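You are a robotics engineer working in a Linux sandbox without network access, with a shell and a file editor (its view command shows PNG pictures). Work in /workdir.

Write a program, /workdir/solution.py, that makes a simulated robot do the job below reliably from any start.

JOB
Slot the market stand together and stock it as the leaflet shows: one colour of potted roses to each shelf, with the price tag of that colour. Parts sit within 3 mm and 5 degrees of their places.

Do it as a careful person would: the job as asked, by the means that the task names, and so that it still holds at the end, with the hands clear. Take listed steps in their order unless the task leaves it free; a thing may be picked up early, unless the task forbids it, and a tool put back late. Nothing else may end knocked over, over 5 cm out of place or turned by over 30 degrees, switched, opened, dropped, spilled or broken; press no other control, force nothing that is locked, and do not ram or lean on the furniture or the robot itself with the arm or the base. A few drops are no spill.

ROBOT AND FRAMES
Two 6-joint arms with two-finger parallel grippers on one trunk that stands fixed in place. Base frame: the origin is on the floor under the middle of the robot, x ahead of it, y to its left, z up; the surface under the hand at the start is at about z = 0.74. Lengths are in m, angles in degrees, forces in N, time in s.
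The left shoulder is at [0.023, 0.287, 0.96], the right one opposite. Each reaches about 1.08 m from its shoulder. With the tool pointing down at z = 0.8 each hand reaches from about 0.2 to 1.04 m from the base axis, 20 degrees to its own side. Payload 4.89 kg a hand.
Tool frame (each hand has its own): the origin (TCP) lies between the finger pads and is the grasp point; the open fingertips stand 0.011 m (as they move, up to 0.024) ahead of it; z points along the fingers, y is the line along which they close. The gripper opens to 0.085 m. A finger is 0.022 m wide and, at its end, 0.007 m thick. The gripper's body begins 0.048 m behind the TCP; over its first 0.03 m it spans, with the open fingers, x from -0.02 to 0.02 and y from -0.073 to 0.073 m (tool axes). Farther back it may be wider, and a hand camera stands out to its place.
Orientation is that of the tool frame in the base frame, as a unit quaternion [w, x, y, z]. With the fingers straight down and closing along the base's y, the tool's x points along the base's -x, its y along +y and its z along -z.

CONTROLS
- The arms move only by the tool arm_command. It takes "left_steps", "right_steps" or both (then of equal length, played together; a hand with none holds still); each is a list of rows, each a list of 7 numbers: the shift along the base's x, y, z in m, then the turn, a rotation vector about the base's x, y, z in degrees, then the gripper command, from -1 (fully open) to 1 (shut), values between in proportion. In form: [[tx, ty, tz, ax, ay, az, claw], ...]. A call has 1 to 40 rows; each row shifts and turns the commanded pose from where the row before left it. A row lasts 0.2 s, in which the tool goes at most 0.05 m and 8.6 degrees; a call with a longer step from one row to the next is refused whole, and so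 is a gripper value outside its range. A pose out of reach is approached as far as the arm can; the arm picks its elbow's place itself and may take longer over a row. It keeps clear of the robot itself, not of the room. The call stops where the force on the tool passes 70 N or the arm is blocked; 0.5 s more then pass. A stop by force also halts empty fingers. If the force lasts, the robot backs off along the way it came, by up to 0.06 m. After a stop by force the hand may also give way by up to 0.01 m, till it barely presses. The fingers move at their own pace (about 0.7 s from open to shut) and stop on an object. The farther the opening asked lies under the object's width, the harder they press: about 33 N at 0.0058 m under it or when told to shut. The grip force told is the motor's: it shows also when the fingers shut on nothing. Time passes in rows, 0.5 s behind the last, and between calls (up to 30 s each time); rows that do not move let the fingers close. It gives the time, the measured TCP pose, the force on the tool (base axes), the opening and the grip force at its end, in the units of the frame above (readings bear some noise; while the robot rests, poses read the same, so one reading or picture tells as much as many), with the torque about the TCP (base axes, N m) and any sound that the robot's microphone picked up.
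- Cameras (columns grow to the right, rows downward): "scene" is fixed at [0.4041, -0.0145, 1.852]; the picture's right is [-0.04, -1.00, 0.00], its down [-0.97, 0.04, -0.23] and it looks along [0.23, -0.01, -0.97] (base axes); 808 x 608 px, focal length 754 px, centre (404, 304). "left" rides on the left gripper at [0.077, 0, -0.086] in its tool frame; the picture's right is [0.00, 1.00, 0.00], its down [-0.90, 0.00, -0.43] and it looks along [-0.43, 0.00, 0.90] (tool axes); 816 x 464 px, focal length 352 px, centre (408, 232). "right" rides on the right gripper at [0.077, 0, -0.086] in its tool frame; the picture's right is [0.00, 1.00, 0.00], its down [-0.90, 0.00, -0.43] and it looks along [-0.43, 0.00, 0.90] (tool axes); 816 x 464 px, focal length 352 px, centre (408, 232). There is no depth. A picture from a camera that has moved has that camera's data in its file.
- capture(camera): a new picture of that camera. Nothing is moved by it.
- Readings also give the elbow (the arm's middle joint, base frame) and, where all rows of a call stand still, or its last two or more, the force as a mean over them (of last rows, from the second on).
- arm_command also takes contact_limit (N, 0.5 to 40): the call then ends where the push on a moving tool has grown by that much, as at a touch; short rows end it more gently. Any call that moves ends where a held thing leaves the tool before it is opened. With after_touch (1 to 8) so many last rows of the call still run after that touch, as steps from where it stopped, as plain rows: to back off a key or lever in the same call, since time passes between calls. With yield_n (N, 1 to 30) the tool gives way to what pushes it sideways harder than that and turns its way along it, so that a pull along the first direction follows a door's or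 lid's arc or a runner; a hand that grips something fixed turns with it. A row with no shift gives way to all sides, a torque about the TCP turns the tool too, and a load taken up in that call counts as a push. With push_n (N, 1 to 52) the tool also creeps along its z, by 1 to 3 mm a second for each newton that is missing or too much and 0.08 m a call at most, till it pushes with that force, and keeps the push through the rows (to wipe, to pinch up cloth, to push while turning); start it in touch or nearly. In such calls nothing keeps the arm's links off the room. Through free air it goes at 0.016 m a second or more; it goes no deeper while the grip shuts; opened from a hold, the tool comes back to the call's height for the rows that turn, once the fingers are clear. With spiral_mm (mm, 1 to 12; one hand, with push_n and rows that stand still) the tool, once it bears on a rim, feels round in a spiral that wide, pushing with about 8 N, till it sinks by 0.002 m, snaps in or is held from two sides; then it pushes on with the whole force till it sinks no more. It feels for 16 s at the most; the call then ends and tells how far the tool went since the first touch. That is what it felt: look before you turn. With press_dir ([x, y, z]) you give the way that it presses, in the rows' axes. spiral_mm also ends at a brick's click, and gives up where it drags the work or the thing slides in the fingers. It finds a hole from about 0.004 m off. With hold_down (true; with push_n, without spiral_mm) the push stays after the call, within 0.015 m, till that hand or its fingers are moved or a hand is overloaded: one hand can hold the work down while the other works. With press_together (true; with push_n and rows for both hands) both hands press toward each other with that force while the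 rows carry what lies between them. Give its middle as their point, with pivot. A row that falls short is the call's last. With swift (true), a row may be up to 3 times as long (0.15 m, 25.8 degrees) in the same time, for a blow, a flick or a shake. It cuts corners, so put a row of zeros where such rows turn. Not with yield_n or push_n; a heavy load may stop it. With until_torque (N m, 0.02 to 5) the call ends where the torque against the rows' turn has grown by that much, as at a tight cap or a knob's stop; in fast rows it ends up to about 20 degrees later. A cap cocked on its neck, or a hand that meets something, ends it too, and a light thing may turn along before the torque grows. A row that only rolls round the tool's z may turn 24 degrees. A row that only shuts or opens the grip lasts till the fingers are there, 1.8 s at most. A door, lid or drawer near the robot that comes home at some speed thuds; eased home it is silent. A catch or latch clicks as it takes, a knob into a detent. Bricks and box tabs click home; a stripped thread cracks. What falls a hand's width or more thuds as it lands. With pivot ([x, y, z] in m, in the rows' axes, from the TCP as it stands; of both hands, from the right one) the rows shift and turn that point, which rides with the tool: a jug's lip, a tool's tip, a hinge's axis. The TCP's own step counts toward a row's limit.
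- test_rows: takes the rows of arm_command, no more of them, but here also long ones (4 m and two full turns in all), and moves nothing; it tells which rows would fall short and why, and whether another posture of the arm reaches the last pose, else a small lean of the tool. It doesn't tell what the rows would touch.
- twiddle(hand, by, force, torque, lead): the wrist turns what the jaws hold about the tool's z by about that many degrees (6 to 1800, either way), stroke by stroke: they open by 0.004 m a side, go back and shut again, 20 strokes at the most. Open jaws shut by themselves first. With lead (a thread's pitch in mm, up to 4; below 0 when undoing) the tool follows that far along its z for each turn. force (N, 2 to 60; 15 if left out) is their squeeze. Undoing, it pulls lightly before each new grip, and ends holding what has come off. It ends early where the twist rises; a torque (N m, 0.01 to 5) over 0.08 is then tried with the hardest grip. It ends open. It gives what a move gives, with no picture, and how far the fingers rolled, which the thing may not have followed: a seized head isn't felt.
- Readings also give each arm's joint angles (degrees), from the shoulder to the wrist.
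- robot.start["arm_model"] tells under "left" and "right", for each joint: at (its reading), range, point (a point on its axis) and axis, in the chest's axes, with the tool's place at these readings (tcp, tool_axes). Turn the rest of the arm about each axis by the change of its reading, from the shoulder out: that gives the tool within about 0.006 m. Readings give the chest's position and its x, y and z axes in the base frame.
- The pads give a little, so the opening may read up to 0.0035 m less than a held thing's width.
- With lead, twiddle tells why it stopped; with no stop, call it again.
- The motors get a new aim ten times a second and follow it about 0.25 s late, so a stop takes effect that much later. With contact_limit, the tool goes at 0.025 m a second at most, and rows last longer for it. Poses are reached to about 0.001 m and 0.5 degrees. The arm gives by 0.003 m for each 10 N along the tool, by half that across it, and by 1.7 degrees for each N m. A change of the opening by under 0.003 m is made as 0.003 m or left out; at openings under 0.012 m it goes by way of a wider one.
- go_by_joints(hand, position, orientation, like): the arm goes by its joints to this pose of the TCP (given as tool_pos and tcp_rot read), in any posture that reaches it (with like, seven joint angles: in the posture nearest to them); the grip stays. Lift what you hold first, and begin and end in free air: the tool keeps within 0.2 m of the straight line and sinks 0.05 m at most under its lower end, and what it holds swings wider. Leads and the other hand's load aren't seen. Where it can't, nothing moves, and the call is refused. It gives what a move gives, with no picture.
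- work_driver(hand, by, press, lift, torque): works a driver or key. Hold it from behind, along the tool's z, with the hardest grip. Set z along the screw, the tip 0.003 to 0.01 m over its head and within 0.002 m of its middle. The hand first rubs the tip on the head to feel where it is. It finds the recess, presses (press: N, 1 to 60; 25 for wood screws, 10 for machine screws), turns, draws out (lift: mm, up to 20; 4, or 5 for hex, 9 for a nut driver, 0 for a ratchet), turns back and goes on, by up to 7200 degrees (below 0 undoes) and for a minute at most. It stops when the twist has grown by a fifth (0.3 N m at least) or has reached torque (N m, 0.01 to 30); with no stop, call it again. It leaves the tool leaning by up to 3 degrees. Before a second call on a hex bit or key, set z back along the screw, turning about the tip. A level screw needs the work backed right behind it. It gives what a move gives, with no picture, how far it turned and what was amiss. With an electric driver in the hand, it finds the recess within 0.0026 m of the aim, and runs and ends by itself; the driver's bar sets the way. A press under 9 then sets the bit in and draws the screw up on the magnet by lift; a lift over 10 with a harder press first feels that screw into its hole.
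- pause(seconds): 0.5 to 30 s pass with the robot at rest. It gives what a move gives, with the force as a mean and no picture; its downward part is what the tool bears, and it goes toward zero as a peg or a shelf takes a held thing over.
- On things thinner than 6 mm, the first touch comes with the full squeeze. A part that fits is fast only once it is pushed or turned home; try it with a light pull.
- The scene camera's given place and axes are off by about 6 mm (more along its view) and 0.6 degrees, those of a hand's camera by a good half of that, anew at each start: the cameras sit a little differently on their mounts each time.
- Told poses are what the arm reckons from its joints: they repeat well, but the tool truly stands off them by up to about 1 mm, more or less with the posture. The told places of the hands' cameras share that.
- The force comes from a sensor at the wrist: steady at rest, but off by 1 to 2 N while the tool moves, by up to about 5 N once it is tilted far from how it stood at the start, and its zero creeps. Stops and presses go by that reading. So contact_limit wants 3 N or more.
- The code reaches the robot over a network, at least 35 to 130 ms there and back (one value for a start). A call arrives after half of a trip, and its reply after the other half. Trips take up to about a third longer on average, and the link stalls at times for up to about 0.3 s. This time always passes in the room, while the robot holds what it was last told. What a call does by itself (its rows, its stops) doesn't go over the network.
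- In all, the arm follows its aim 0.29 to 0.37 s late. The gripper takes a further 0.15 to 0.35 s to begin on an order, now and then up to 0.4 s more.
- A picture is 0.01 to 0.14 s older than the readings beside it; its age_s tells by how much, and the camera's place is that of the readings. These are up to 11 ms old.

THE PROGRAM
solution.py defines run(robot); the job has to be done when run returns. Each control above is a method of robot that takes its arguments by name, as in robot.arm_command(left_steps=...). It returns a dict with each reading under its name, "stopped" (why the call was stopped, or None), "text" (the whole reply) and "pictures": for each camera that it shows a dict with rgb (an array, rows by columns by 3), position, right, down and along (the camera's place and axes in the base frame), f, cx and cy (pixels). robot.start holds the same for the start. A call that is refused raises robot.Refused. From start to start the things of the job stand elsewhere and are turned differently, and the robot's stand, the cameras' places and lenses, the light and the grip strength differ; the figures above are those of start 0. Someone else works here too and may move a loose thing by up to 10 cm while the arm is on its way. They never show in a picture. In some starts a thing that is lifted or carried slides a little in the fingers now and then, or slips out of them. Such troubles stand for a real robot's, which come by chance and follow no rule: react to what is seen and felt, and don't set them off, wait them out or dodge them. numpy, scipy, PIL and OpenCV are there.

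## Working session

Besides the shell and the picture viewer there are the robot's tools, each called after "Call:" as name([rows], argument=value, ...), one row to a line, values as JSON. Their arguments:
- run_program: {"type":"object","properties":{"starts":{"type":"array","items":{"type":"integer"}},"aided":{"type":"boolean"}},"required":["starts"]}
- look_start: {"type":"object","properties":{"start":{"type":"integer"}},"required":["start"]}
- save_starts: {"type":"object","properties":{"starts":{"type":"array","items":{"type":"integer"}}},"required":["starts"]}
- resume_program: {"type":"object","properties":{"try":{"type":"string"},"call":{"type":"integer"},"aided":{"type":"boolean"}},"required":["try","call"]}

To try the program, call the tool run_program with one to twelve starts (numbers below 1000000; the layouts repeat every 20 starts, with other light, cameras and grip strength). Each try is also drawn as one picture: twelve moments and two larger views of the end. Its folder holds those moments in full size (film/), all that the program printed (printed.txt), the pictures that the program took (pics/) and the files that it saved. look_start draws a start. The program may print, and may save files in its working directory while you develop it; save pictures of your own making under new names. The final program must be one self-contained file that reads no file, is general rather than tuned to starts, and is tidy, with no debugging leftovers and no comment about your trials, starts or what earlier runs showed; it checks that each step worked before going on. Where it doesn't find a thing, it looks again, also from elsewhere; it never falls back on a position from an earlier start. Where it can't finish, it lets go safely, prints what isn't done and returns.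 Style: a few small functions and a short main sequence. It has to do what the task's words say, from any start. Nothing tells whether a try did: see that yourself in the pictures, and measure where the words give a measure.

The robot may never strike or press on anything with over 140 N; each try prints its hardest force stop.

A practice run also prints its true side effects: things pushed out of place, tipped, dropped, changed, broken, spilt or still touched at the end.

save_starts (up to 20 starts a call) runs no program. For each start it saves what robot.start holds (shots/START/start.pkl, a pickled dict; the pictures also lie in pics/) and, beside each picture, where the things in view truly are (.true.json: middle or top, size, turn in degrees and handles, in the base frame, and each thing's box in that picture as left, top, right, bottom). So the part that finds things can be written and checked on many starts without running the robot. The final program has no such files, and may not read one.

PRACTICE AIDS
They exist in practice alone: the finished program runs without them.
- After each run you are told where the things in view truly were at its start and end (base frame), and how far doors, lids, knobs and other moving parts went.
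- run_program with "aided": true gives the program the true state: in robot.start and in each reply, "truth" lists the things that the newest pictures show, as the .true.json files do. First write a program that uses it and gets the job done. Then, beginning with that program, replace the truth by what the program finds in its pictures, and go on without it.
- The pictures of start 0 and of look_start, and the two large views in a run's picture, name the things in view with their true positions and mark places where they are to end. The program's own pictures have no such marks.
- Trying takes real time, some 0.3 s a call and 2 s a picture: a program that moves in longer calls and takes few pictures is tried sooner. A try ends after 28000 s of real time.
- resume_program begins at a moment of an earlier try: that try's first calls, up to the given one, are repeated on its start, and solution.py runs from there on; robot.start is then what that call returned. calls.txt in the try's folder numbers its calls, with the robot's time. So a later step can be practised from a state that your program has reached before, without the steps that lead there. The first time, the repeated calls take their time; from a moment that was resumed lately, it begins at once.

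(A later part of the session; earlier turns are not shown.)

```bash
cd /workdir; cat src/30_hand.py src/40_kinds.py
```

```text
# ---------------------------------------------------------------- arms

LINK_RADIUS = 0.07
WIDE = 0.085
STILL = np.zeros(6)
GRAIN = np.repeat([0.5 * MM, 0.35], 3)  # how far the arm's coarse steps alone leave it off its aim


class Trouble(Exception):
    """A step that did not work. `spot` is the place to look at before trying again."""

    def __init__(self, text, spot=None):
        super().__init__(text)
        self.spot = spot


class Chain:
    """An arm's kinematics, for telling beforehand whether it reaches a pose and where its joints then are."""

    def __init__(self, model, start):
        chest = shift(*start['chest position'])
        chest[:3, :3] = np.transpose(start['chest axes'])
        used = [k for k, axis in enumerate(model['axis']) if any(axis)]
        self.home, self.limits = np.array(model['at'])[used], np.array(model['range'])[used]
        self.limits[2, 0], self.limits[4] = 10, (15, 165)  # short of a straight elbow and a straight wrist
        self.points = apply(chest, model['point'])[used]
        self.axes = unit(np.array(model['axis'])[used] @ chest[:3, :3].T)
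        self.tool = shift(*model['tcp'])
        self.tool[:3, :3] = Rotation.from_matrix(np.transpose(model['tool_axes'])).as_matrix()
        self.tool = chest @ self.tool

    def forward(self, angles):
        """The tool's pose at these joint angles, and the joints' places and axes."""
        T, points, axes = np.eye(4), [], []
        turns = Rotation.from_rotvec(self.axes * (angles - self.home)[:, None], degrees=True).as_matrix()
        for point, axis, R in zip(self.points, self.axes, turns):
            points.append(apply(T, point))
            axes.append(T[:3, :3] @ axis)
            joint = shift(*(point - R @ point))
            joint[:3, :3] = R
            T = T @ joint
        return T @ self.tool, np.array(points), np.array(axes)

    def solve(self, target):
        """Joint angles for a pose, in the arm's present posture; None if it is out of reach."""
        angles = self.home.copy()
        for _ in range(30):
            T, points, axes = self.forward(angles)
            error = np.r_[target[:3, 3] - T[:3, 3], Rotation.from_matrix(target[:3, :3] @ T[:3, :3].T).as_rotvec()]
            if np.abs(error).max() < 2e-4:
                angles[-1] = (angles[-1] + 180) % 360 - 180
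                return angles
            J = np.hstack([np.cross(axes, T[:3, 3] - points), axes]).T
            step = np.degrees(J.T @ np.linalg.solve(J @ J.T + 1e-4 * np.eye(6), error))
            angles += step * min(1, 30 / max(np.abs(step[:-1]).max(), 1))
        return None


class Hand:
    """One arm with its gripper and camera.

    `aim` is the commanded pose, which the arm follows in coarse steps. `bound` is how far out to its side the table
    is known to go; a wall may stand beyond. `load` is the kind of thing in the fingers, `origin` and `grasp` where
    and how it was taken, and `held` its pose in the tool's frame.
    """

    def __init__(self, robot, name):
        self.robot, self.name, self.side = robot, name, 1 if name == 'left' else -1
        self.chain = Chain(robot.start['arm_model'][name], robot.start)
        self.lens, self.claw = np.zeros(6), -1.0
        self.load = self.origin = self.grasp = self.held = None
        self.bound = (self.side * self.chain.points[:, 1]).max() + LINK_RADIUS
        self._read(robot.start)
        self.aim = self.pose

    def _read(self, reply):
        w, x, y, z = reply[self.name + '_tcp_rot']
        self.pose = shift(*reply[self.name + '_tool_pos'])
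        self.pose[:3, :3] = Rotation.from_quat([x, y, z, w]).as_matrix()
        self.gap = reply[self.name + '_finger_gap']

    def _links(self, angles):
        joints = self.chain.forward(angles)[1][2:]
        return np.linspace(joints[:-1], joints[1:], 8).reshape(-1, 3)

    def outmost(self, target):
        """How far out to its side the arm comes at a pose."""
        angles = self.chain.solve(target)
        arm = 0 if angles is None else (self.side * self._links(angles)[:, 1]).max() + LINK_RADIUS
        return max(arm, -lowest(BODY_BOXES, target, (0, -self.side, 0)).min())

    def ease(self, target, cloud=None):
        """The least room, in degrees, that the joints have left at a pose.

        It is negative where the pose is out of reach, or takes the arm past the bound, to the table, to the trunk,
        to where the other hand is parked or into the cloud.
        """
        angles = self.chain.solve(target)
        if angles is None:
            return -1.0
        links = self._links(angles)
        inboard = any(((links[:, 0] < x) & (self.side * links[:, 1] < y)).any() for x, y in ((0.24, 0.2), (0.54, -0.15)))
        crowded = cloud is not None and cloud.query(links)[0].min() < LINK_RADIUS
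        if inboard or crowded or links[:, 2].min() < TABLE + 0.06 or self.outmost(target) > self.bound:
            return -1.0
        return min(*(angles - self.chain.limits[:, 0]), *(self.chain.limits[:, 1] - angles))

    def path(self, a, b, pace):
        """The poses, row by row, on the straight line from a to b; in a wide turn the joints move evenly."""
        stops = [a, b]
        if np.linalg.norm(step_to(a, b)[3:]) > 40:
            ends = self.chain.solve(a), self.chain.solve(b)
            if ends[0] is not None and ends[1] is not None:
                for share in (0.25, 0.5, 0.75):
                    stops.insert(-1, self.chain.forward(ends[0] + share * (ends[1] - ends[0]))[0])
                    stops[-2][:3, 3] = (a + share * (b - a))[:3, 3]
        poses = []
        for start, end in zip(stops, stops[1:]):
            leg = step_to(start, end)
            count = int(np.ceil(max(np.linalg.norm(leg[:3]) / pace, np.linalg.norm(leg[3:]) / 8.4) - 1e-6))
            poses += [stepped(start, leg * (k + 1) / count) for k in range(count)]
        return poses

    def send(self, steps, **options):
        """Play rows of shifts and turns with the present grip. Returns why the call was stopped, if it was."""
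        for k in range(0, len(steps), 40):
            rows = [[*map(float, step), self.claw] for step in steps[k:k + 40]]
            reply = self.robot.arm_command(**{self.name + '_steps': rows}, **options)
            self._read(reply)
            for step in steps[k:k + 40]:
                self.aim = stepped(self.aim, step)
            lag = step_to(self.aim, self.pose)
            if reply['stopped'] or np.linalg.norm(lag[:3]) > 5 * MM:
                self.aim = self.pose
            elif len(steps) > 6 and not options:
                self.aim = stepped(self.aim, lag - 0.85 * np.clip(lag, -GRAIN, GRAIN))
            if self.load and not self.holds():
                spot, self.load = middle(self.load.shape, self.pose @ self.held), None
                raise Trouble('it slipped out of the fingers', spot)
            if reply['stopped']:
                return reply['stopped']
        return None

    def go(self, *targets, pace=0.045, **options):
        """Move through the poses, `pace` metres a row at most, and stand for a row at each."""
        steps = []
        for a, b in zip((self.aim, *targets), targets):
            poses = [a] + self.path(a, b, pace)
            steps += [step_to(*pair) for pair in zip(poses, poses[1:])] + [STILL] * (len(poses) > 1)
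        return self.send(steps, **options)

    def grip(self, gap, wait=True):
        """Set the opening, now or with the next move."""
        claw = float(np.clip(1 - 2 * gap / WIDE, -1, 1))
        changed, self.claw = claw != self.claw, claw
        if changed and wait:
            self.send([STILL])

    def boxes(self, gap):
        """Boxes round the gripper at this opening, and round its load with room to slide."""
        if not self.load:
            return gripper_boxes(gap)
        load = apply(self.held, self.load.shape.points)
        return np.vstack([gripper_boxes(self.gap), [np.c_[load.min(0), load.max(0) + (0, 0, 0.015)]]])

    def holds(self):
        return -self.load.squeeze / 2 < self.gap - self.grasp.width < 2.5 * MM

    def release(self):
        """Let go and draw the fingers back."""
        self.load = None
        self.grip(self.grasp.opening)
        self.go(self.aim @ at(z=-35), pace=0.012)

    def look(self):
        return View(self.robot.capture(camera=self.name)['pictures'][self.name], self.lens, self.pose[:3, 3], self.gap)


def viewpoint(point, reach, yaw, lean):
    """The tool pose whose camera looks at a point from this far; `lean` tips the view toward the horizon."""
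    tool = turn('z', yaw) @ turn('y', -lean) @ DOWN
    camera = tool @ CAMERA_MOUNT
    return shift(*(point - reach * camera[:3, 2] - camera[:3, 3])) @ turn('z', yaw) @ at(30) @ turn('y', -lean) @ DOWN


# ---------------------------------------------------------------- the kinds of things, and how each is seen and held

AREA = (0.40, 1.05), (-0.80, 0.70)
NEARBY = 0.13
SURE = 0.56
TILTS = 0, -15, 15, -30, 30
Grasp = namedtuple('Grasp', 'cost pose width opening spare floor')


def grasps(frames, tilts, bites, width, opening, least, floor=-99, corner=0, cost=0):
    """Ways to take a thing, as poses of the tool in its frame. Frames and bites come the best first; lengths in mm.

    The fingers close along a frame's y onto its origin, and the tool is tilted about that line. The tips go past it
    by a bite, or by `least` if something stops them. Over the thing's seat they must stay above `floor`.
    `corner` shifts tilted fingers sideways, so that they take hold with their lower corner.
    """
    return [Grasp(cost + 0.3 * i + abs(tilt) / 25 + j,
                  frame @ turn('y', tilt) @ at(-np.sign(tilt) * corner, 0, finger_reach(width * MM) / MM - bite) @ DOWN,
                  *np.array([width, opening, bite - least, floor]) * MM)
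            for (i, frame), tilt, (j, bite) in itertools.product(enumerate(frames), tilts, enumerate(bites))]


def flat_grasps(frame, bite, width, opening):
    """Ways to take a board that lies on either face by two of its edges. The frame's x is across the board."""
    return grasps([frame @ turn('z', spin) @ turn('y', way) for way in (90, -90) for spin in (0, 180)],
                  (0, 25, -25, 45, -45, 65, -65), (bite,), width, opening, 0, corner=10)


class Board:
    """A flat part of the kit, known by its edges.

    It is laid out with its origin at height `rest`, and `faces` are its turns when it lies flat. It looks the same when
    turned by its `twins`. It goes `depth` into its seat, and has found its way in when it is under `slack` over it.
    `grasps` serve to set it in, and `regrasps` to move it to where one of those can be had.
    `play` is the doubt about its pose in the fingers, and `swings` the angles by which it may have turned in them.
    """

    colour, squeeze, lookout = 'wood', 6 * MM, (0.05, 0.08)
    play, swings = (0.6, 0.5, 0.3, 0.3, 0.3, 0.7), ()

    def __init__(self, name, shape, rest, faces=(), twins=(), depth=0, slack=0, holds=(), regrasps=()):
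        self.name, self.shape, self.rest, self.faces, self.twins = name, shape, rest, faces, [SAME, *twins]
        self.depth, self.slack, self.marks, self.grasps, self.regrasps = depth * MM, slack * MM, shape.points, holds, regrasps
        self.lying = [resting(shape, turn('z', yaw) @ face, 0) for yaw in (0, 180, 45, 135, -45, -135, 90, -90) for face in faces]

    def _fit(self, views, guess, spread, others, **options):
        views = best_views(views, apply(guess, self.shape.points))
        return fit(views, self.shape, guess, spread, self.colour, others, **options)

    def _guesses(self, views, rests, area, count):
        return search(views, self.shape, rests, area, self.colour, count)

    def _sure(self, fits):
        return [T for share, T in sorted(fits, key=lambda pair: -pair[0]) if share > SURE]

    def find(self, views, others, area=AREA, lean=0):
        """Poses, the surest first, at which the views show such a thing as it was laid out, or leaning by some degrees."""
        fits = (self._fit(views, T, (5, 5, 1, lean, lean, 3), others) for T in self._guesses(views, [shift(z=self.rest)], area, 8))
        return [at_height(T, self.rest) for T in self._sure(fits)]

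    def find_near(self, views, others, spot):
        """Poses of such things near a spot: as laid out, lying flat, or leaning."""
        area, wider = (np.add.outer(spot[:2], (-reach, reach)) for reach in (NEARBY, 2 * NEARBY))
        yield from self.find(views, others, area, lean=3)
        level = [resting(self.shape, face, z) for face in self.faces for z in np.arange(TABLE, TRAY + 0.05, 0.009)]
        leaning, steep = ([resting(self.shape, turn('xy', (roll, pitch)) @ face, z) for face in self.faces for z in heights
                           for roll in rolls for pitch in (0, -4, 4, -8, 8, -13, 13, -19, 19, -25, 25, -31, 31)]
                          for heights, rolls in (((TABLE, TRAY), (0, -9, 9, -20, 20)),
                                                 ((TABLE, TRAY, TRAY + 0.018), (0, -15, 15, -32, 32, -45, 45))))
        for rests, area in ((level, wider), (leaning, area), (steep, area)):
            yield from self._sure(self._fit(views, T, (5, 5, 5, 4, 4, 3), others, reaches=(12, 8, 5, 3, 2, 2))
                                  for T in self._guesses(views, rests, area, 16))

    def confirm(self, view, guess, others):
        """The thing's pose, if the view shows it about where it was; else None."""
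        share, T = self._fit([view], guess, (2, 2, 0.5, 0, 0, 1), others)
        return at_height(T, guess[2, 3]) if share > 0.5 else None

    def over_seat(self, views, seat, others):
        """The thing's pose, if the views show it in its seat or somewhat over it; else None."""
        fits = [self._fit(views, raised(seat, height), (1, 1, 2, 1, 1, 1), others) for height in (0, 5 * MM, 10 * MM)]
        return next(iter(self._sure((share + 0.05 * (k == 0), T) for k, (share, T) in enumerate(fits))), None)

    def in_hand(self, view, held):
        """The thing's pose in the tool's frame, which is about `held` unless it has slid; None if it is not seen there."""
        def shown(T):
            return len(visible_edges(view, self.shape, T, self.colour, ())[0])

        def sighted(slip, spread=(2, 0.5, 2, 0.4, 3, 0.7)):
            """A fit counts for less where it would leave far fewer edges in sight, as with a tag swung edge on."""
            share, T = fit([view], self.shape, view.tool @ slip @ held, spread, self.colour, frame=view.tool)
            return share * min(1, 1.3 * shown(T) / shown(view.tool @ held)), T

        (share, T), slid = sighted(SAME, self.play), sighted(SAME)
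        if slid[0] > share - 0.02 and middle(self.shape, slid[1])[2] < middle(self.shape, T)[2] - 2 * MM:
            share, T = slid
        if share < 0.9:
            ways = [(0, 0, 1), -view.tool[2, :3] * (1, 0, 1)][:1 + (view.tool[2, 2] > -0.95)]
            slips = [at(*np.multiply(way, far)) for way in ways for far in range(0, 24, 3)]
            slid = surest(map(sighted, slips + [at(z=17) @ turn('y', angle) @ at(z=-17) for angle in self.swings]))
            share, T = slid if slid[0] > share + 0.1 else (share, T)
        return inv(view.tool) @ T if share > 0.45 else None


class Sign(Board):
    """The sign. Only its short ends tell its place along its length."""

    def _guesses(self, views, rests, area, count):
        return [T @ at(x) for T in super()._guesses(views, rests, area, count) for x in (0, -14, 14)]


class Tag(Board):
    """A price tag: a coloured plate round a white label. It is taken by its ends, as the sign stands close behind it."""

    lookout, play, swings = (0, 0.035), (1, 0.5, 0.4, 0.3, 2, 0.7), range(-35, 36, 7)
    border = np.array([(x, 0, z) for x in (-15.7, -8, 0, 8, 15.7) for z in (3.4, 14, 25.6) if abs(x) > 8 or z != 14]) * MM
    label = np.array([(x, 0, z) for x in (-11, 11) for z in (9, 21)]) * MM
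    tab, beside = (np.array([(x, 0, z) for x in xs for z in (-3, -7)]) * MM for xs in ((-6, 0, 6), (-15, 15)))

    def __init__(self, colour):
        super().__init__(
            colour + ' tag', TAG, TRAY, [turn('x', 90)], [turn('z', 180)], depth=10, slack=3,
            holds=grasps([at(z=22, spin=90), at(z=22, spin=-90)], (0, -15, 15, -30), (6, 2), 36, 41, 1, floor=21),
            regrasps=grasps([at(z=22), at(z=22, spin=180)], TILTS, (8,), 3, 16, 2) + flat_grasps(at(z=21, spin=90), 2.3, 36, 43))
        self.colour, self.tint = colour, 0.22 if colour == 'purple' else 0.38

    def _tone(self, views, T, points, colour):
        tones = np.concatenate([view.sample(colour, view.project(apply(T, points))) for view in views])
        return np.nansum(tones) / max(np.sum(~np.isnan(tones)), 1)

    def _fit(self, views, guess, spread, others, **options):
        """As for any board, but a tag counts only in its own colour."""
        share, T = super()._fit(views, guess, spread, others, **options)
        views = best_views(views, apply(T, self.border))
        tones = {colour: self._tone(views, T, self.border, colour) for colour in TINTS}
        return share * (tones.pop(self.colour) > max(tones.values()) + 0.1), T

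    def find_near(self, views, others, spot):
        """Poses of such a tag near a spot, turned in any way. Its wooden tab tells which edge is the lower one."""
        def hue(T):
            return self._tone(views, T, self.border, self.colour) - self._tone(views, T, self.label, self.colour)

        def tabbed(T):
            return sum(self._tone(views, T, self.tab, tone) - self._tone(views, T, self.beside, tone) for tone in ('wood', 'yellow'))

        for point in spots(views, self.colour, self.tint, (15, 0), (30, 25)):
            if distance(point[:2], spot[:2]) < NEARBY:
                guesses = (shift(*point) @ turn('xz', (lean, yaw)) @ at(z=-14) for lean in (0, 30, 60, 90) for yaw in range(0, 360, 10))
                fits = [self._fit(views, T, (3, 3, 3, 12, 12, 8), others) for T in sorted(guesses, key=hue)[-12:]]
                for T in self._sure(fits)[:1]:
                    fits = [self._fit(views, T @ flip, (3, 3, 3, 12, 12, 8), others, reaches=(3, 2, 2)) for flip in (SAME, at(z=28) @ DOWN)]
                    yield surest((share + tabbed(T), T) for share, T in fits)[1]
        yield from self.find(views, others, np.add.outer(spot[:2], (-NEARBY, NEARBY)))

    def in_hand(self, view, held):
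        """As for any board; but held by its faces, a tag shows too little, nor does it swing."""
        return held if abs(held[1, 1]) > 0.9 else super().in_hand(view, held)


class Rose:
    """A potted rose, known by its coloured head and white pot. It is taken gently by the pot's collar."""

    shape, rest, squeeze, depth, slack, lookout, swings = ROSE, TRAY, 3 * MM, 18 * MM, 15.5 * MM, (0, 0.035), ()
    marks, twins = np.array([(0, 0, 0), (0, 0, ROSE_HEAD)]), [turn('z', yaw) for yaw in range(0, 360, 18)]
    fallen = [DOWN] + [turn('yz', (lean, yaw)) for lean in (90, 60) for yaw in range(0, 360, 5)]
    lying = [resting(ROSE, turn('zyz', (90, -90, yaw)), 0) for yaw in (0, -40, 40, -80, 80)]
    regrasps = grasps([at(z=22, spin=90)], (0, -25, 25, -42, 50, -70, 70, -90, 90, -110, 110, -135, 135, -160, 160), (11, 5), 32, 42, 1)
    grasps = (grasps([at(z=22, spin=spin) for spin in (90, -90, 54, 126)], (0, -20, 20), (11, 5), 32, 42, 1, floor=19.5)
              + grasps([at(z=22, spin=spin) for spin in (90, -90)], (-42, 50), (5,), 32, 42, 1, floor=19.5))

    def __init__(self, colour):
        self.name, self.colour, self.tint = colour + ' rose', colour, 0.48

    def find(self, views, others):
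        """Poses at which the views show such a rose standing on a tray."""
        heads = spots(views, self.colour, self.tint, (11.5, 10), (18.5, 17.5))
        return [shift(*head[:2], TRAY) for head in heads if abs(head[2] - ROSE_HEAD - TRAY) < 5 * MM]

    def find_near(self, views, others, spot):
        """Poses of such roses near a spot. One counts as fallen if it is low or its pot stands out; else as upright."""
        tags = [middle(TAG, T) for shape, T in others if shape is TAG]
        for head in spots(views, self.colour, self.tint, (11.5, 3.5), (18.5, 17.5)):
            if distance(head[:2], spot[:2]) < NEARBY and all(distance(head, tag) > 0.015 for tag in tags):
                doubt, T = self._settle(views, head, SAME)
                if doubt > 1 or abs(T[2, 3] - TRAY) > MM:
                    doubts, poses = zip(*(self._settle(views, head, attitude) for attitude in self.fallen))
                    merits = self._pot_contrast(views, head, np.array(poses)) - 0.2 * np.array(doubts)
                    if merits.max() > 0.2 - 0.2 * doubt or head[2] < TABLE + 0.026:
                        doubt, T = doubts[merits.argmax()], poses[merits.argmax()]
                if doubt < 2.5:
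                    yield T

    def _settle(self, views, head, attitude):
        """For a rose turned thus near where its colour is seen, the views' disagreement (mm) and the pose.

        It may rest on the table or on a tray, or else be held up by something at the height where it is seen.
        """
        T, options = shift(*head) @ attitude @ shift(z=-ROSE_HEAD), [(9.0, SAME)]
        low = apply(T, self.shape.points)[:, 2].min()
        for z, doubt in ((TABLE, 0), (TRAY, 0), (max(low, TABLE), 0.6)):
            seen = self._sightings(views, raised(T, z - low), 14 * MM)
            if len(seen) > 1:
                pose = np.median(seen, axis=0)
                scatter = np.minimum(distance(np.array(seen)[:, :3, 3], pose[:3, 3]) / MM, 4)
                options.append((doubt + (scatter.sum() + 2) / len(seen) + 0.5 * (0.1 < pose[2, 2] < 0.9), pose))
        return min(options, key=lambda pair: pair[0])

    def _pot_contrast(self, views, spot, poses):
        """For each of these poses near a spot, how much whiter the views are at the pot than round it."""
        origins, axes, contrasts = poses[:, :3, 3], poses[:, :3, 2], []
        for view in views:
            span = np.linspace(-55, 55, 51) * MM * view.f / distance(spot, view.eye)
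            pixels = view.project(spot) + np.array(list(itertools.product(span, span)))
            white = view.sample('white', pixels)
            rays, white = view.rays(pixels[~np.isnan(white)]), white[~np.isnan(white)]
            to_head, to_collar, to_pot = (
                np.linalg.norm(np.cross((origins + height * axes - view.eye)[:, None], rays), axis=2) / MM
                for height in (ROSE_HEAD, 22 * MM, 10 * MM))
            beyond = np.minimum(to_collar - 15, to_pot - 12)
            inside = (beyond < 0) & ((to_head > 17) | (axes @ rays.T > 0.3))
            around = (beyond > 3) & (beyond < 9) & (to_head > 20)
            if len(white) > 1600:
                pot, ground = inside @ white / (inside.sum(1) + 5), (around @ white ** 2 / (around.sum(1) + 1)) ** 0.5
                contrasts.append(contrast(pot, ground, 'white'))
        return np.mean(contrasts or [np.zeros(len(poses))], axis=0)

    def confirm(self, view, guess, others, within=5 * MM):
        """The guess, shifted level to where the view shows a head; None if none is near."""
        axis, weights, misses = guess[:3, 2], np.array([1, 1, 6]), []
        from_above = axis @ unit(view.eye - guess[:3, 3]) > 0.8  # the petals' rim, which is higher, then gives the outline
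        head = apply(guess, (0, 0, ROSE_HEAD + 2 * MM * from_above))
        reach = distance(head, view.eye)
        for ray, size in patches(view, self.colour, self.tint):
            (long, short), along = size * reach / MM, ray @ axis
            behind_pot = along > -0.3
            if 11 < long < 20 and short > (3.5 if behind_pot else 8):
                covered = behind_pot * max(np.hypot(10.3, 15 * along) - short, 0) * MM
                ray = ray - unit(axis - along * ray) * covered / reach
                misses.append(view.eye - head + ray * ((head - view.eye) @ (ray * weights)) / (ray @ (ray * weights)))
        best = min(misses, key=np.linalg.norm, default=None)
        return None if best is None or np.linalg.norm(best) > within else shift(*best[:2]) @ guess

    def _sightings(self, views, guess, within):
        return [T for T in (self.confirm(view, guess, (), within) for view in views) if T is not None]

    def over_seat(self, views, seat, others):
        """The rose's pose, if the views show its head about where it is due; else None."""
        seen = self._sightings(views, seat, 5 * MM)
        return np.median(seen, axis=0) if seen else None

    def in_hand(self, view, held):
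        return held


FOOT_BOARD = Board('foot', FOOT, TRAY)
SIDE_BOARD = Board(
    'side', SIDE, TRAY, [turn('y', 90), turn('y', -90)], depth=12, slack=6,
    holds=grasps([at(0, 29, 90, spin=90)], (0, -15, 15, -30), (10,), 6, 20, 4),
    regrasps=flat_grasps(at(0, POST_Y, 118), 3.8, 26, 38))
SHELF_BOARD = Board(
    'shelf', SHELF, TRAY + 0.012, [SAME], [at(z=6) @ turn('x', 180)], depth=8, slack=1.8,
    holds=grasps([at(x, 0, 3, spin) for x in (0, -40, 40) for spin in (0, 180)], TILTS, (12, 3), 45, 58, 0)
    + grasps([at(x, 0, 3, spin) for x in (5.5, -47.5) for spin in (90, -90)], (0,), (6, 3), 36, 42, 0, cost=2),  # by two holes
    regrasps=grasps([at(x, 0, 3, spin) for x in (0, -40, 40, -105, 105) for spin in (0, 180)], TILTS, (8, 3), 45, 52, 0))
SIGN_BOARD = Sign(
    'sign', SIGN, TRAY, [turn('x', 90)], [turn('z', 180)], depth=24, slack=2.5,
    holds=grasps([at(spin=spin) @ at(-48, 0, 30) for spin in (0, 180)], TILTS, (10,), 6, 20, 2)
    + grasps([at(z=24) @ turn('zx', (spin, 90)) for spin in (0, 180)], (0,), (3,), 48, 56, 0, floor=-36))
COLOURS = 'purple', 'red', 'yellow'
ROSES = {colour: Rose(colour) for colour in COLOURS}
TAGS = {colour: Tag(colour) for colour in COLOURS}

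# The leaflet's steps in their order: each thing, and its place in the frame of the foot.
SHELVES = [at(0, y, z) for y, z in zip(STEP_Y, STEP_Z)]
FRAME = [(SIDE_BOARD, at(x)) for x in (-SIDE_X, SIDE_X)] + [(SHELF_BOARD, T) for T in SHELVES] \
    + [(SIGN_BOARD, at(0, POST_Y, POST_Z - 24))]
# A tag goes in as early as it can, since it may jolt its shelf; the rose next to it has to come first.
STOCK = [(TAGS[colour], shelf @ at(x, 0, 6)) if x == TAG_X else (ROSES[colour], shelf @ at(x, 0, -12))
         for colour, shelf in zip(COLOURS, SHELVES[::-1]) for x in (HOLE_X[2], TAG_X, HOLE_X[1], HOLE_X[0])]
KINDS = list(dict.fromkeys(kind for kind, _ in FRAME + STOCK))
```

```bash
cd /workdir; cat src/50_room.py
```

```text
# ---------------------------------------------------------------- the table as a whole

STATIONS = ((0.56, 0.24), (0.72, 0.36), (0.77, 0.20)), ((0.54, 0.42), (0.74, 0.52), (0.60, 0.55), (0.66, 0.05))
CIRCLING = (0, 0, 0.32), (-45, 15, 0.27), (-100, 0, 0.27), (0, 25, 0.30), (55, 5, 0.27)
LENS_SPREAD = (3.5, 3.5, 7, 0.4, 0.4, 0.4)
HIGH, LOW = 0.21, 0.07


def clearance(boxes, poses, cloud):
    """The least distance, negative inside, from a cloud's points to boxes that ride with the tool through these poses."""
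    least = 0.1
    for T in poses:
        local = apply(inv(T), cloud.data[distance(cloud.data, T[:3, 3]) < 0.3])[:, None]
        least = np.maximum(boxes[..., 0] - local, local - boxes[..., 1]).max(2).min(initial=least)
    return least


class Room:
    """What is known of the table, and the ways to learn more and to move over it.

    `stand` is the foot's pose and `built` lists the leaflet's steps that are done. `loose` has the poses of all other
    things, `vacant` the free places on the trays for each shape, and `snags` the tool's poses at which a grasp failed.
    """

    def __init__(self, robot):
        self.robot = robot
        self.left, self.right = self.hands = Hand(robot, 'left'), Hand(robot, 'right')
        self.stand, self.built, self.loose = None, [], {kind: [] for kind in KINDS}
        self.vacant, self.snags, self.headroom = {kind.shape: [] for kind in KINDS}, [], HIGH

    def known(self):
        """Every known thing's kind and pose."""
        seated = [] if self.stand is None else [(kind, self.stand @ T) for kind, T in [(FOOT_BOARD, SAME)] + self.built]
        return seated + [(kind, T) for kind, poses in self.loose.items() for T in poses]

    def things(self, but=None):
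        return [(kind.shape, T) for kind, T in self.known() if T is not but]

    def cloud(self, but=None):
        return cKDTree(np.vstack([np.zeros((0, 3))] + [apply(T, shape.points) for shape, T in self.things(but)]))

    def filled(self, place):
        return any(place is other for _, other in self.built)

    def undone(self):
        return [(kind, place) for kind, place in FRAME + STOCK if not self.filled(place)]

    def lacks(self, kind):
        """Whether fewer loose things of this kind are known than the leaflet still needs."""
        return len(self.loose[kind]) < sum(other is kind for other, _ in self.undone())

    def note(self, kind, poses):
        """Take in newly seen things of a kind, as long as some are missing."""
        for T in poses:
            if not any(other.colour == kind.colour and overlap(kind.shape, T, other.shape, pose) for other, pose in self.known()):
                self.loose[kind].append(T)
            if not self.lacks(kind):
                return

    def forget(self, kind, spot, radius):
        self.loose[kind] = [T for T in self.loose[kind] if distance(middle(kind.shape, T), spot) > radius]

    # ---- moving

    def park(self, hand):
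        spot = shift(0.42, hand.side * 0.35, 1.1) @ DOWN
        if distance(hand.aim[:3, 3], spot[:3, 3]) > 0.02:
            self._cross(hand, spot)

    def travel(self, hand, target):
        """Take a hand to a pose, over everything on the way, with the other one parked."""
        self.park(self.left if hand is self.right else self.right)
        self._cross(hand, target)

    def _cross(self, hand, target):
        boxes, cloud = hand.boxes(max(hand.gap, WIDE * (1 - hand.claw) / 2)), self.cloud()
        hang = max(T[2, 3] - lowest(boxes, T).min() for T in (hand.aim, target))
        for inward in (0, 0.04, 0.08, 0.12, 0):
            for height in TRAY + hang + np.arange(self.headroom, 0.24, 0.015):
                ends = [raised(T, max(height - T[2, 3], 0)) for T in (hand.aim, target)]
                way = [ends[0], *(shift(y=-hand.side * inward) @ T for T in ends), ends[1]]
                poses = [ends[0]] + [T for leg in zip(way, way[1:]) for T in hand.path(*leg, 0.025)]
                if clearance(boxes, poses, cloud) > 0.012:
                    break
            if all(hand.outmost(T) < max(hand.bound, *map(hand.outmost, ends)) + MM for T in poses[::2]):
                break
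        if stopped := hand.go(*way, target):
            self.headroom = HIGH
            raise Trouble(f'the {hand.name} arm {stopped}')

    # ---- looking

    def look_from(self, hand, target):
        self.travel(hand, target)
        return hand.look()

    def tour(self, hand, targets):
        """Views from these poses; an empty gripper is opened out of the camera's way."""
        views = []
        for target in targets:
            self.travel(hand, target)
            if not hand.load:
                hand.grip(WIDE)
            views.append(hand.look())
        return views

    def overview(self, hand, stations):
        """Views of the hand's side of the table from high up; they also show where the table ends."""
        views = []
        for x, y in stations:
            target = shift(x, hand.side * y, 1.08) @ turn('y', 10) @ DOWN
            for view in self.tour(hand, [target] * int(hand.ease(target) > 5)):
                hand.bound = max(hand.bound, table_end(view, hand.side) + 0.005)
                views.append(view)
        return views

    def viewpoints(self, hand, spot):
        """Poses from which this hand can look at a spot from all round."""
        cloud, boxes, chosen = self.cloud(), hand.boxes(WIDE), []
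        for yaw, lean, reach in CIRCLING:
            targets = (viewpoint(spot, reach + farther, hand.side * yaw, lean + more)
                       for more in (0, 10, 20) for farther in (0, 0.04, 0.08, 0.12))
            chosen += itertools.islice((T for T in targets if lowest(boxes, T).min() > TRAY + 0.06
                                        and clearance(boxes, [T], cloud) > 0.02 and hand.ease(T, cloud) > 8), 1)
        return chosen

    def circle(self, spot):
        """Close views of a spot, taken by the hand that gets more of them."""
        spot = np.r_[spot[:2], TRAY]
        hands = self.hands if spot[1] > self.stand[1, 3] + 0.12 else self.hands[::-1]
        hand, targets = max(((hand, self.viewpoints(hand, spot)) for hand in hands), key=lambda pair: min(len(pair[1]), 4))
        if len(targets) < 2:
            raise Trouble('no camera gets near the place')
        return self.tour(hand, targets)

    # ---- finding things

    def calibrate(self, hand):
        """Find the foot, and learn the camera's mounting error by looking at it from all round."""
        views = []
        for stations in STATIONS * 2:
            views += self.overview(hand, stations)
            for foot in FOOT_BOARD.find(sorted(views, key=lambda view: abs(view.eye[1]))[:1], ())[:1]:
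                views += self.tour(hand, self.viewpoints(hand, foot[:3, 3]))
                for chosen, reaches in ((views[-5:], (14, 10, 6, 3, 2)), (views, (4, 3, 2))):
                    share, foot = fit(chosen, FOOT, foot, (10, 10, 3, 0, 0, 2), reaches=reaches, lens_spread=LENS_SPREAD)
                if share > 0.7:
                    toward = self.right.chain.points[0] - foot[:3, 3]
                    self.stand = at_height(foot, TRAY) @ turn('z', 180 * (foot[:3, 1] @ toward > 0))
                    return views
                hand.lens[:], views = 0, []
        raise Trouble(f'the {hand.name} camera gives no clear view of the foot')

    def explore(self):
        """Find the foot and all parts. The foot looks the same both ways round: its front is taken toward the right arm."""
        self.take_stock(self.calibrate(self.left) + self.calibrate(self.right))
        self.seek(KINDS)
        self.headroom = LOW

    def take_stock(self, views):
        for kind in filter(self.lacks, KINDS):
            self.note(kind, kind.find(views, self.things()))

    def rescan(self, views, spot, kinds):
        """From close views of a spot, note afresh the roses there and any missing thing of these kinds."""
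        for rose in ROSES.values():
            self.forget(rose, np.r_[spot[:2], TRAY + 0.02], NEARBY - 0.03)
        for kind in filter(self.lacks, dict.fromkeys([*ROSES.values(), *kinds])):
            self.note(kind, kind.find_near(views, self.things(), spot))

    def stray(self, view, kind, visited):
        """A spot at which the view shows this kind's colour where nothing of it is known; None if there is none."""
        known = [middle(other.shape, T) for other, T in self.known() if other.colour == kind.colour] + visited
        for ray, size in patches(view, kind.colour, kind.tint, least=20):
            spot = view.eye + ray * (TRAY + 0.02 - view.eye[2]) / ray[2]
            if all(low < v < high for v, (low, high) in zip(spot, AREA)) and 9 * MM < size[0] * distance(spot, view.eye) < 0.04 \
                    and all(np.linalg.norm(np.cross(point - view.eye, ray)) > 0.028 for point in known):
                return spot
        return None

    def seek(self, kinds):
        """Look from more and more places, and follow up patches of colour, until nothing of these kinds is missing."""
        visited = []
        for hand, stations in [(None, ())] + list(itertools.product(self.hands[::-1], STATIONS)):
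            if not any(map(self.lacks, kinds)):
                return
            if hand:
                views = self.overview(hand, stations)
                self.take_stock(views)
            else:
                for arm in self.hands:
                    self.park(arm)
                views = [View(self.robot.capture(camera='scene')['pictures']['scene'])]
            for kind, view in itertools.product(kinds, views):
                while kind.colour in TINTS and self.lacks(kind) and len(visited) < 8 \
                        and (spot := self.stray(view, kind, visited)) is not None:
                    visited.append(spot)
                    with contextlib.suppress(Trouble):
                        self.rescan(self.circle(spot), spot, TAGS.values())

    def sight_stand(self, views, *others):
        """Correct the stand's pose. With several views, look for it round about if it has been moved."""
        frame = Group([(FOOT, SAME)] + [(kind.shape, T) for kind, T in self.built if kind.colour == 'wood'])
        others = [*others] + [(kind.shape, self.stand @ T) for kind, T in self.built if kind.colour != 'wood']
        share, T = fit(views, frame, self.stand, (3, 3, 1, 0, 0, 1), others=others)
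        if share < 0.6 and len(views) > 1:
            guesses = search(views, frame, [shift(z=TRAY)], np.add.outer(self.stand[:2, 3], (-NEARBY, NEARBY)))
            guesses = [guess @ turn('z', 180 * (guess[:3, 0] @ T[:3, 0] < 0)) for guess in guesses]
            share, T = surest([(share, T)] + [fit(views, frame, guess, (5, 5, 1, 0, 0, 3)) for guess in guesses])
        if share < 0.5:
            raise Trouble('the stand is not where it was', self.stand[:3, 3])
        self.stand = at_height(T, TRAY)
```

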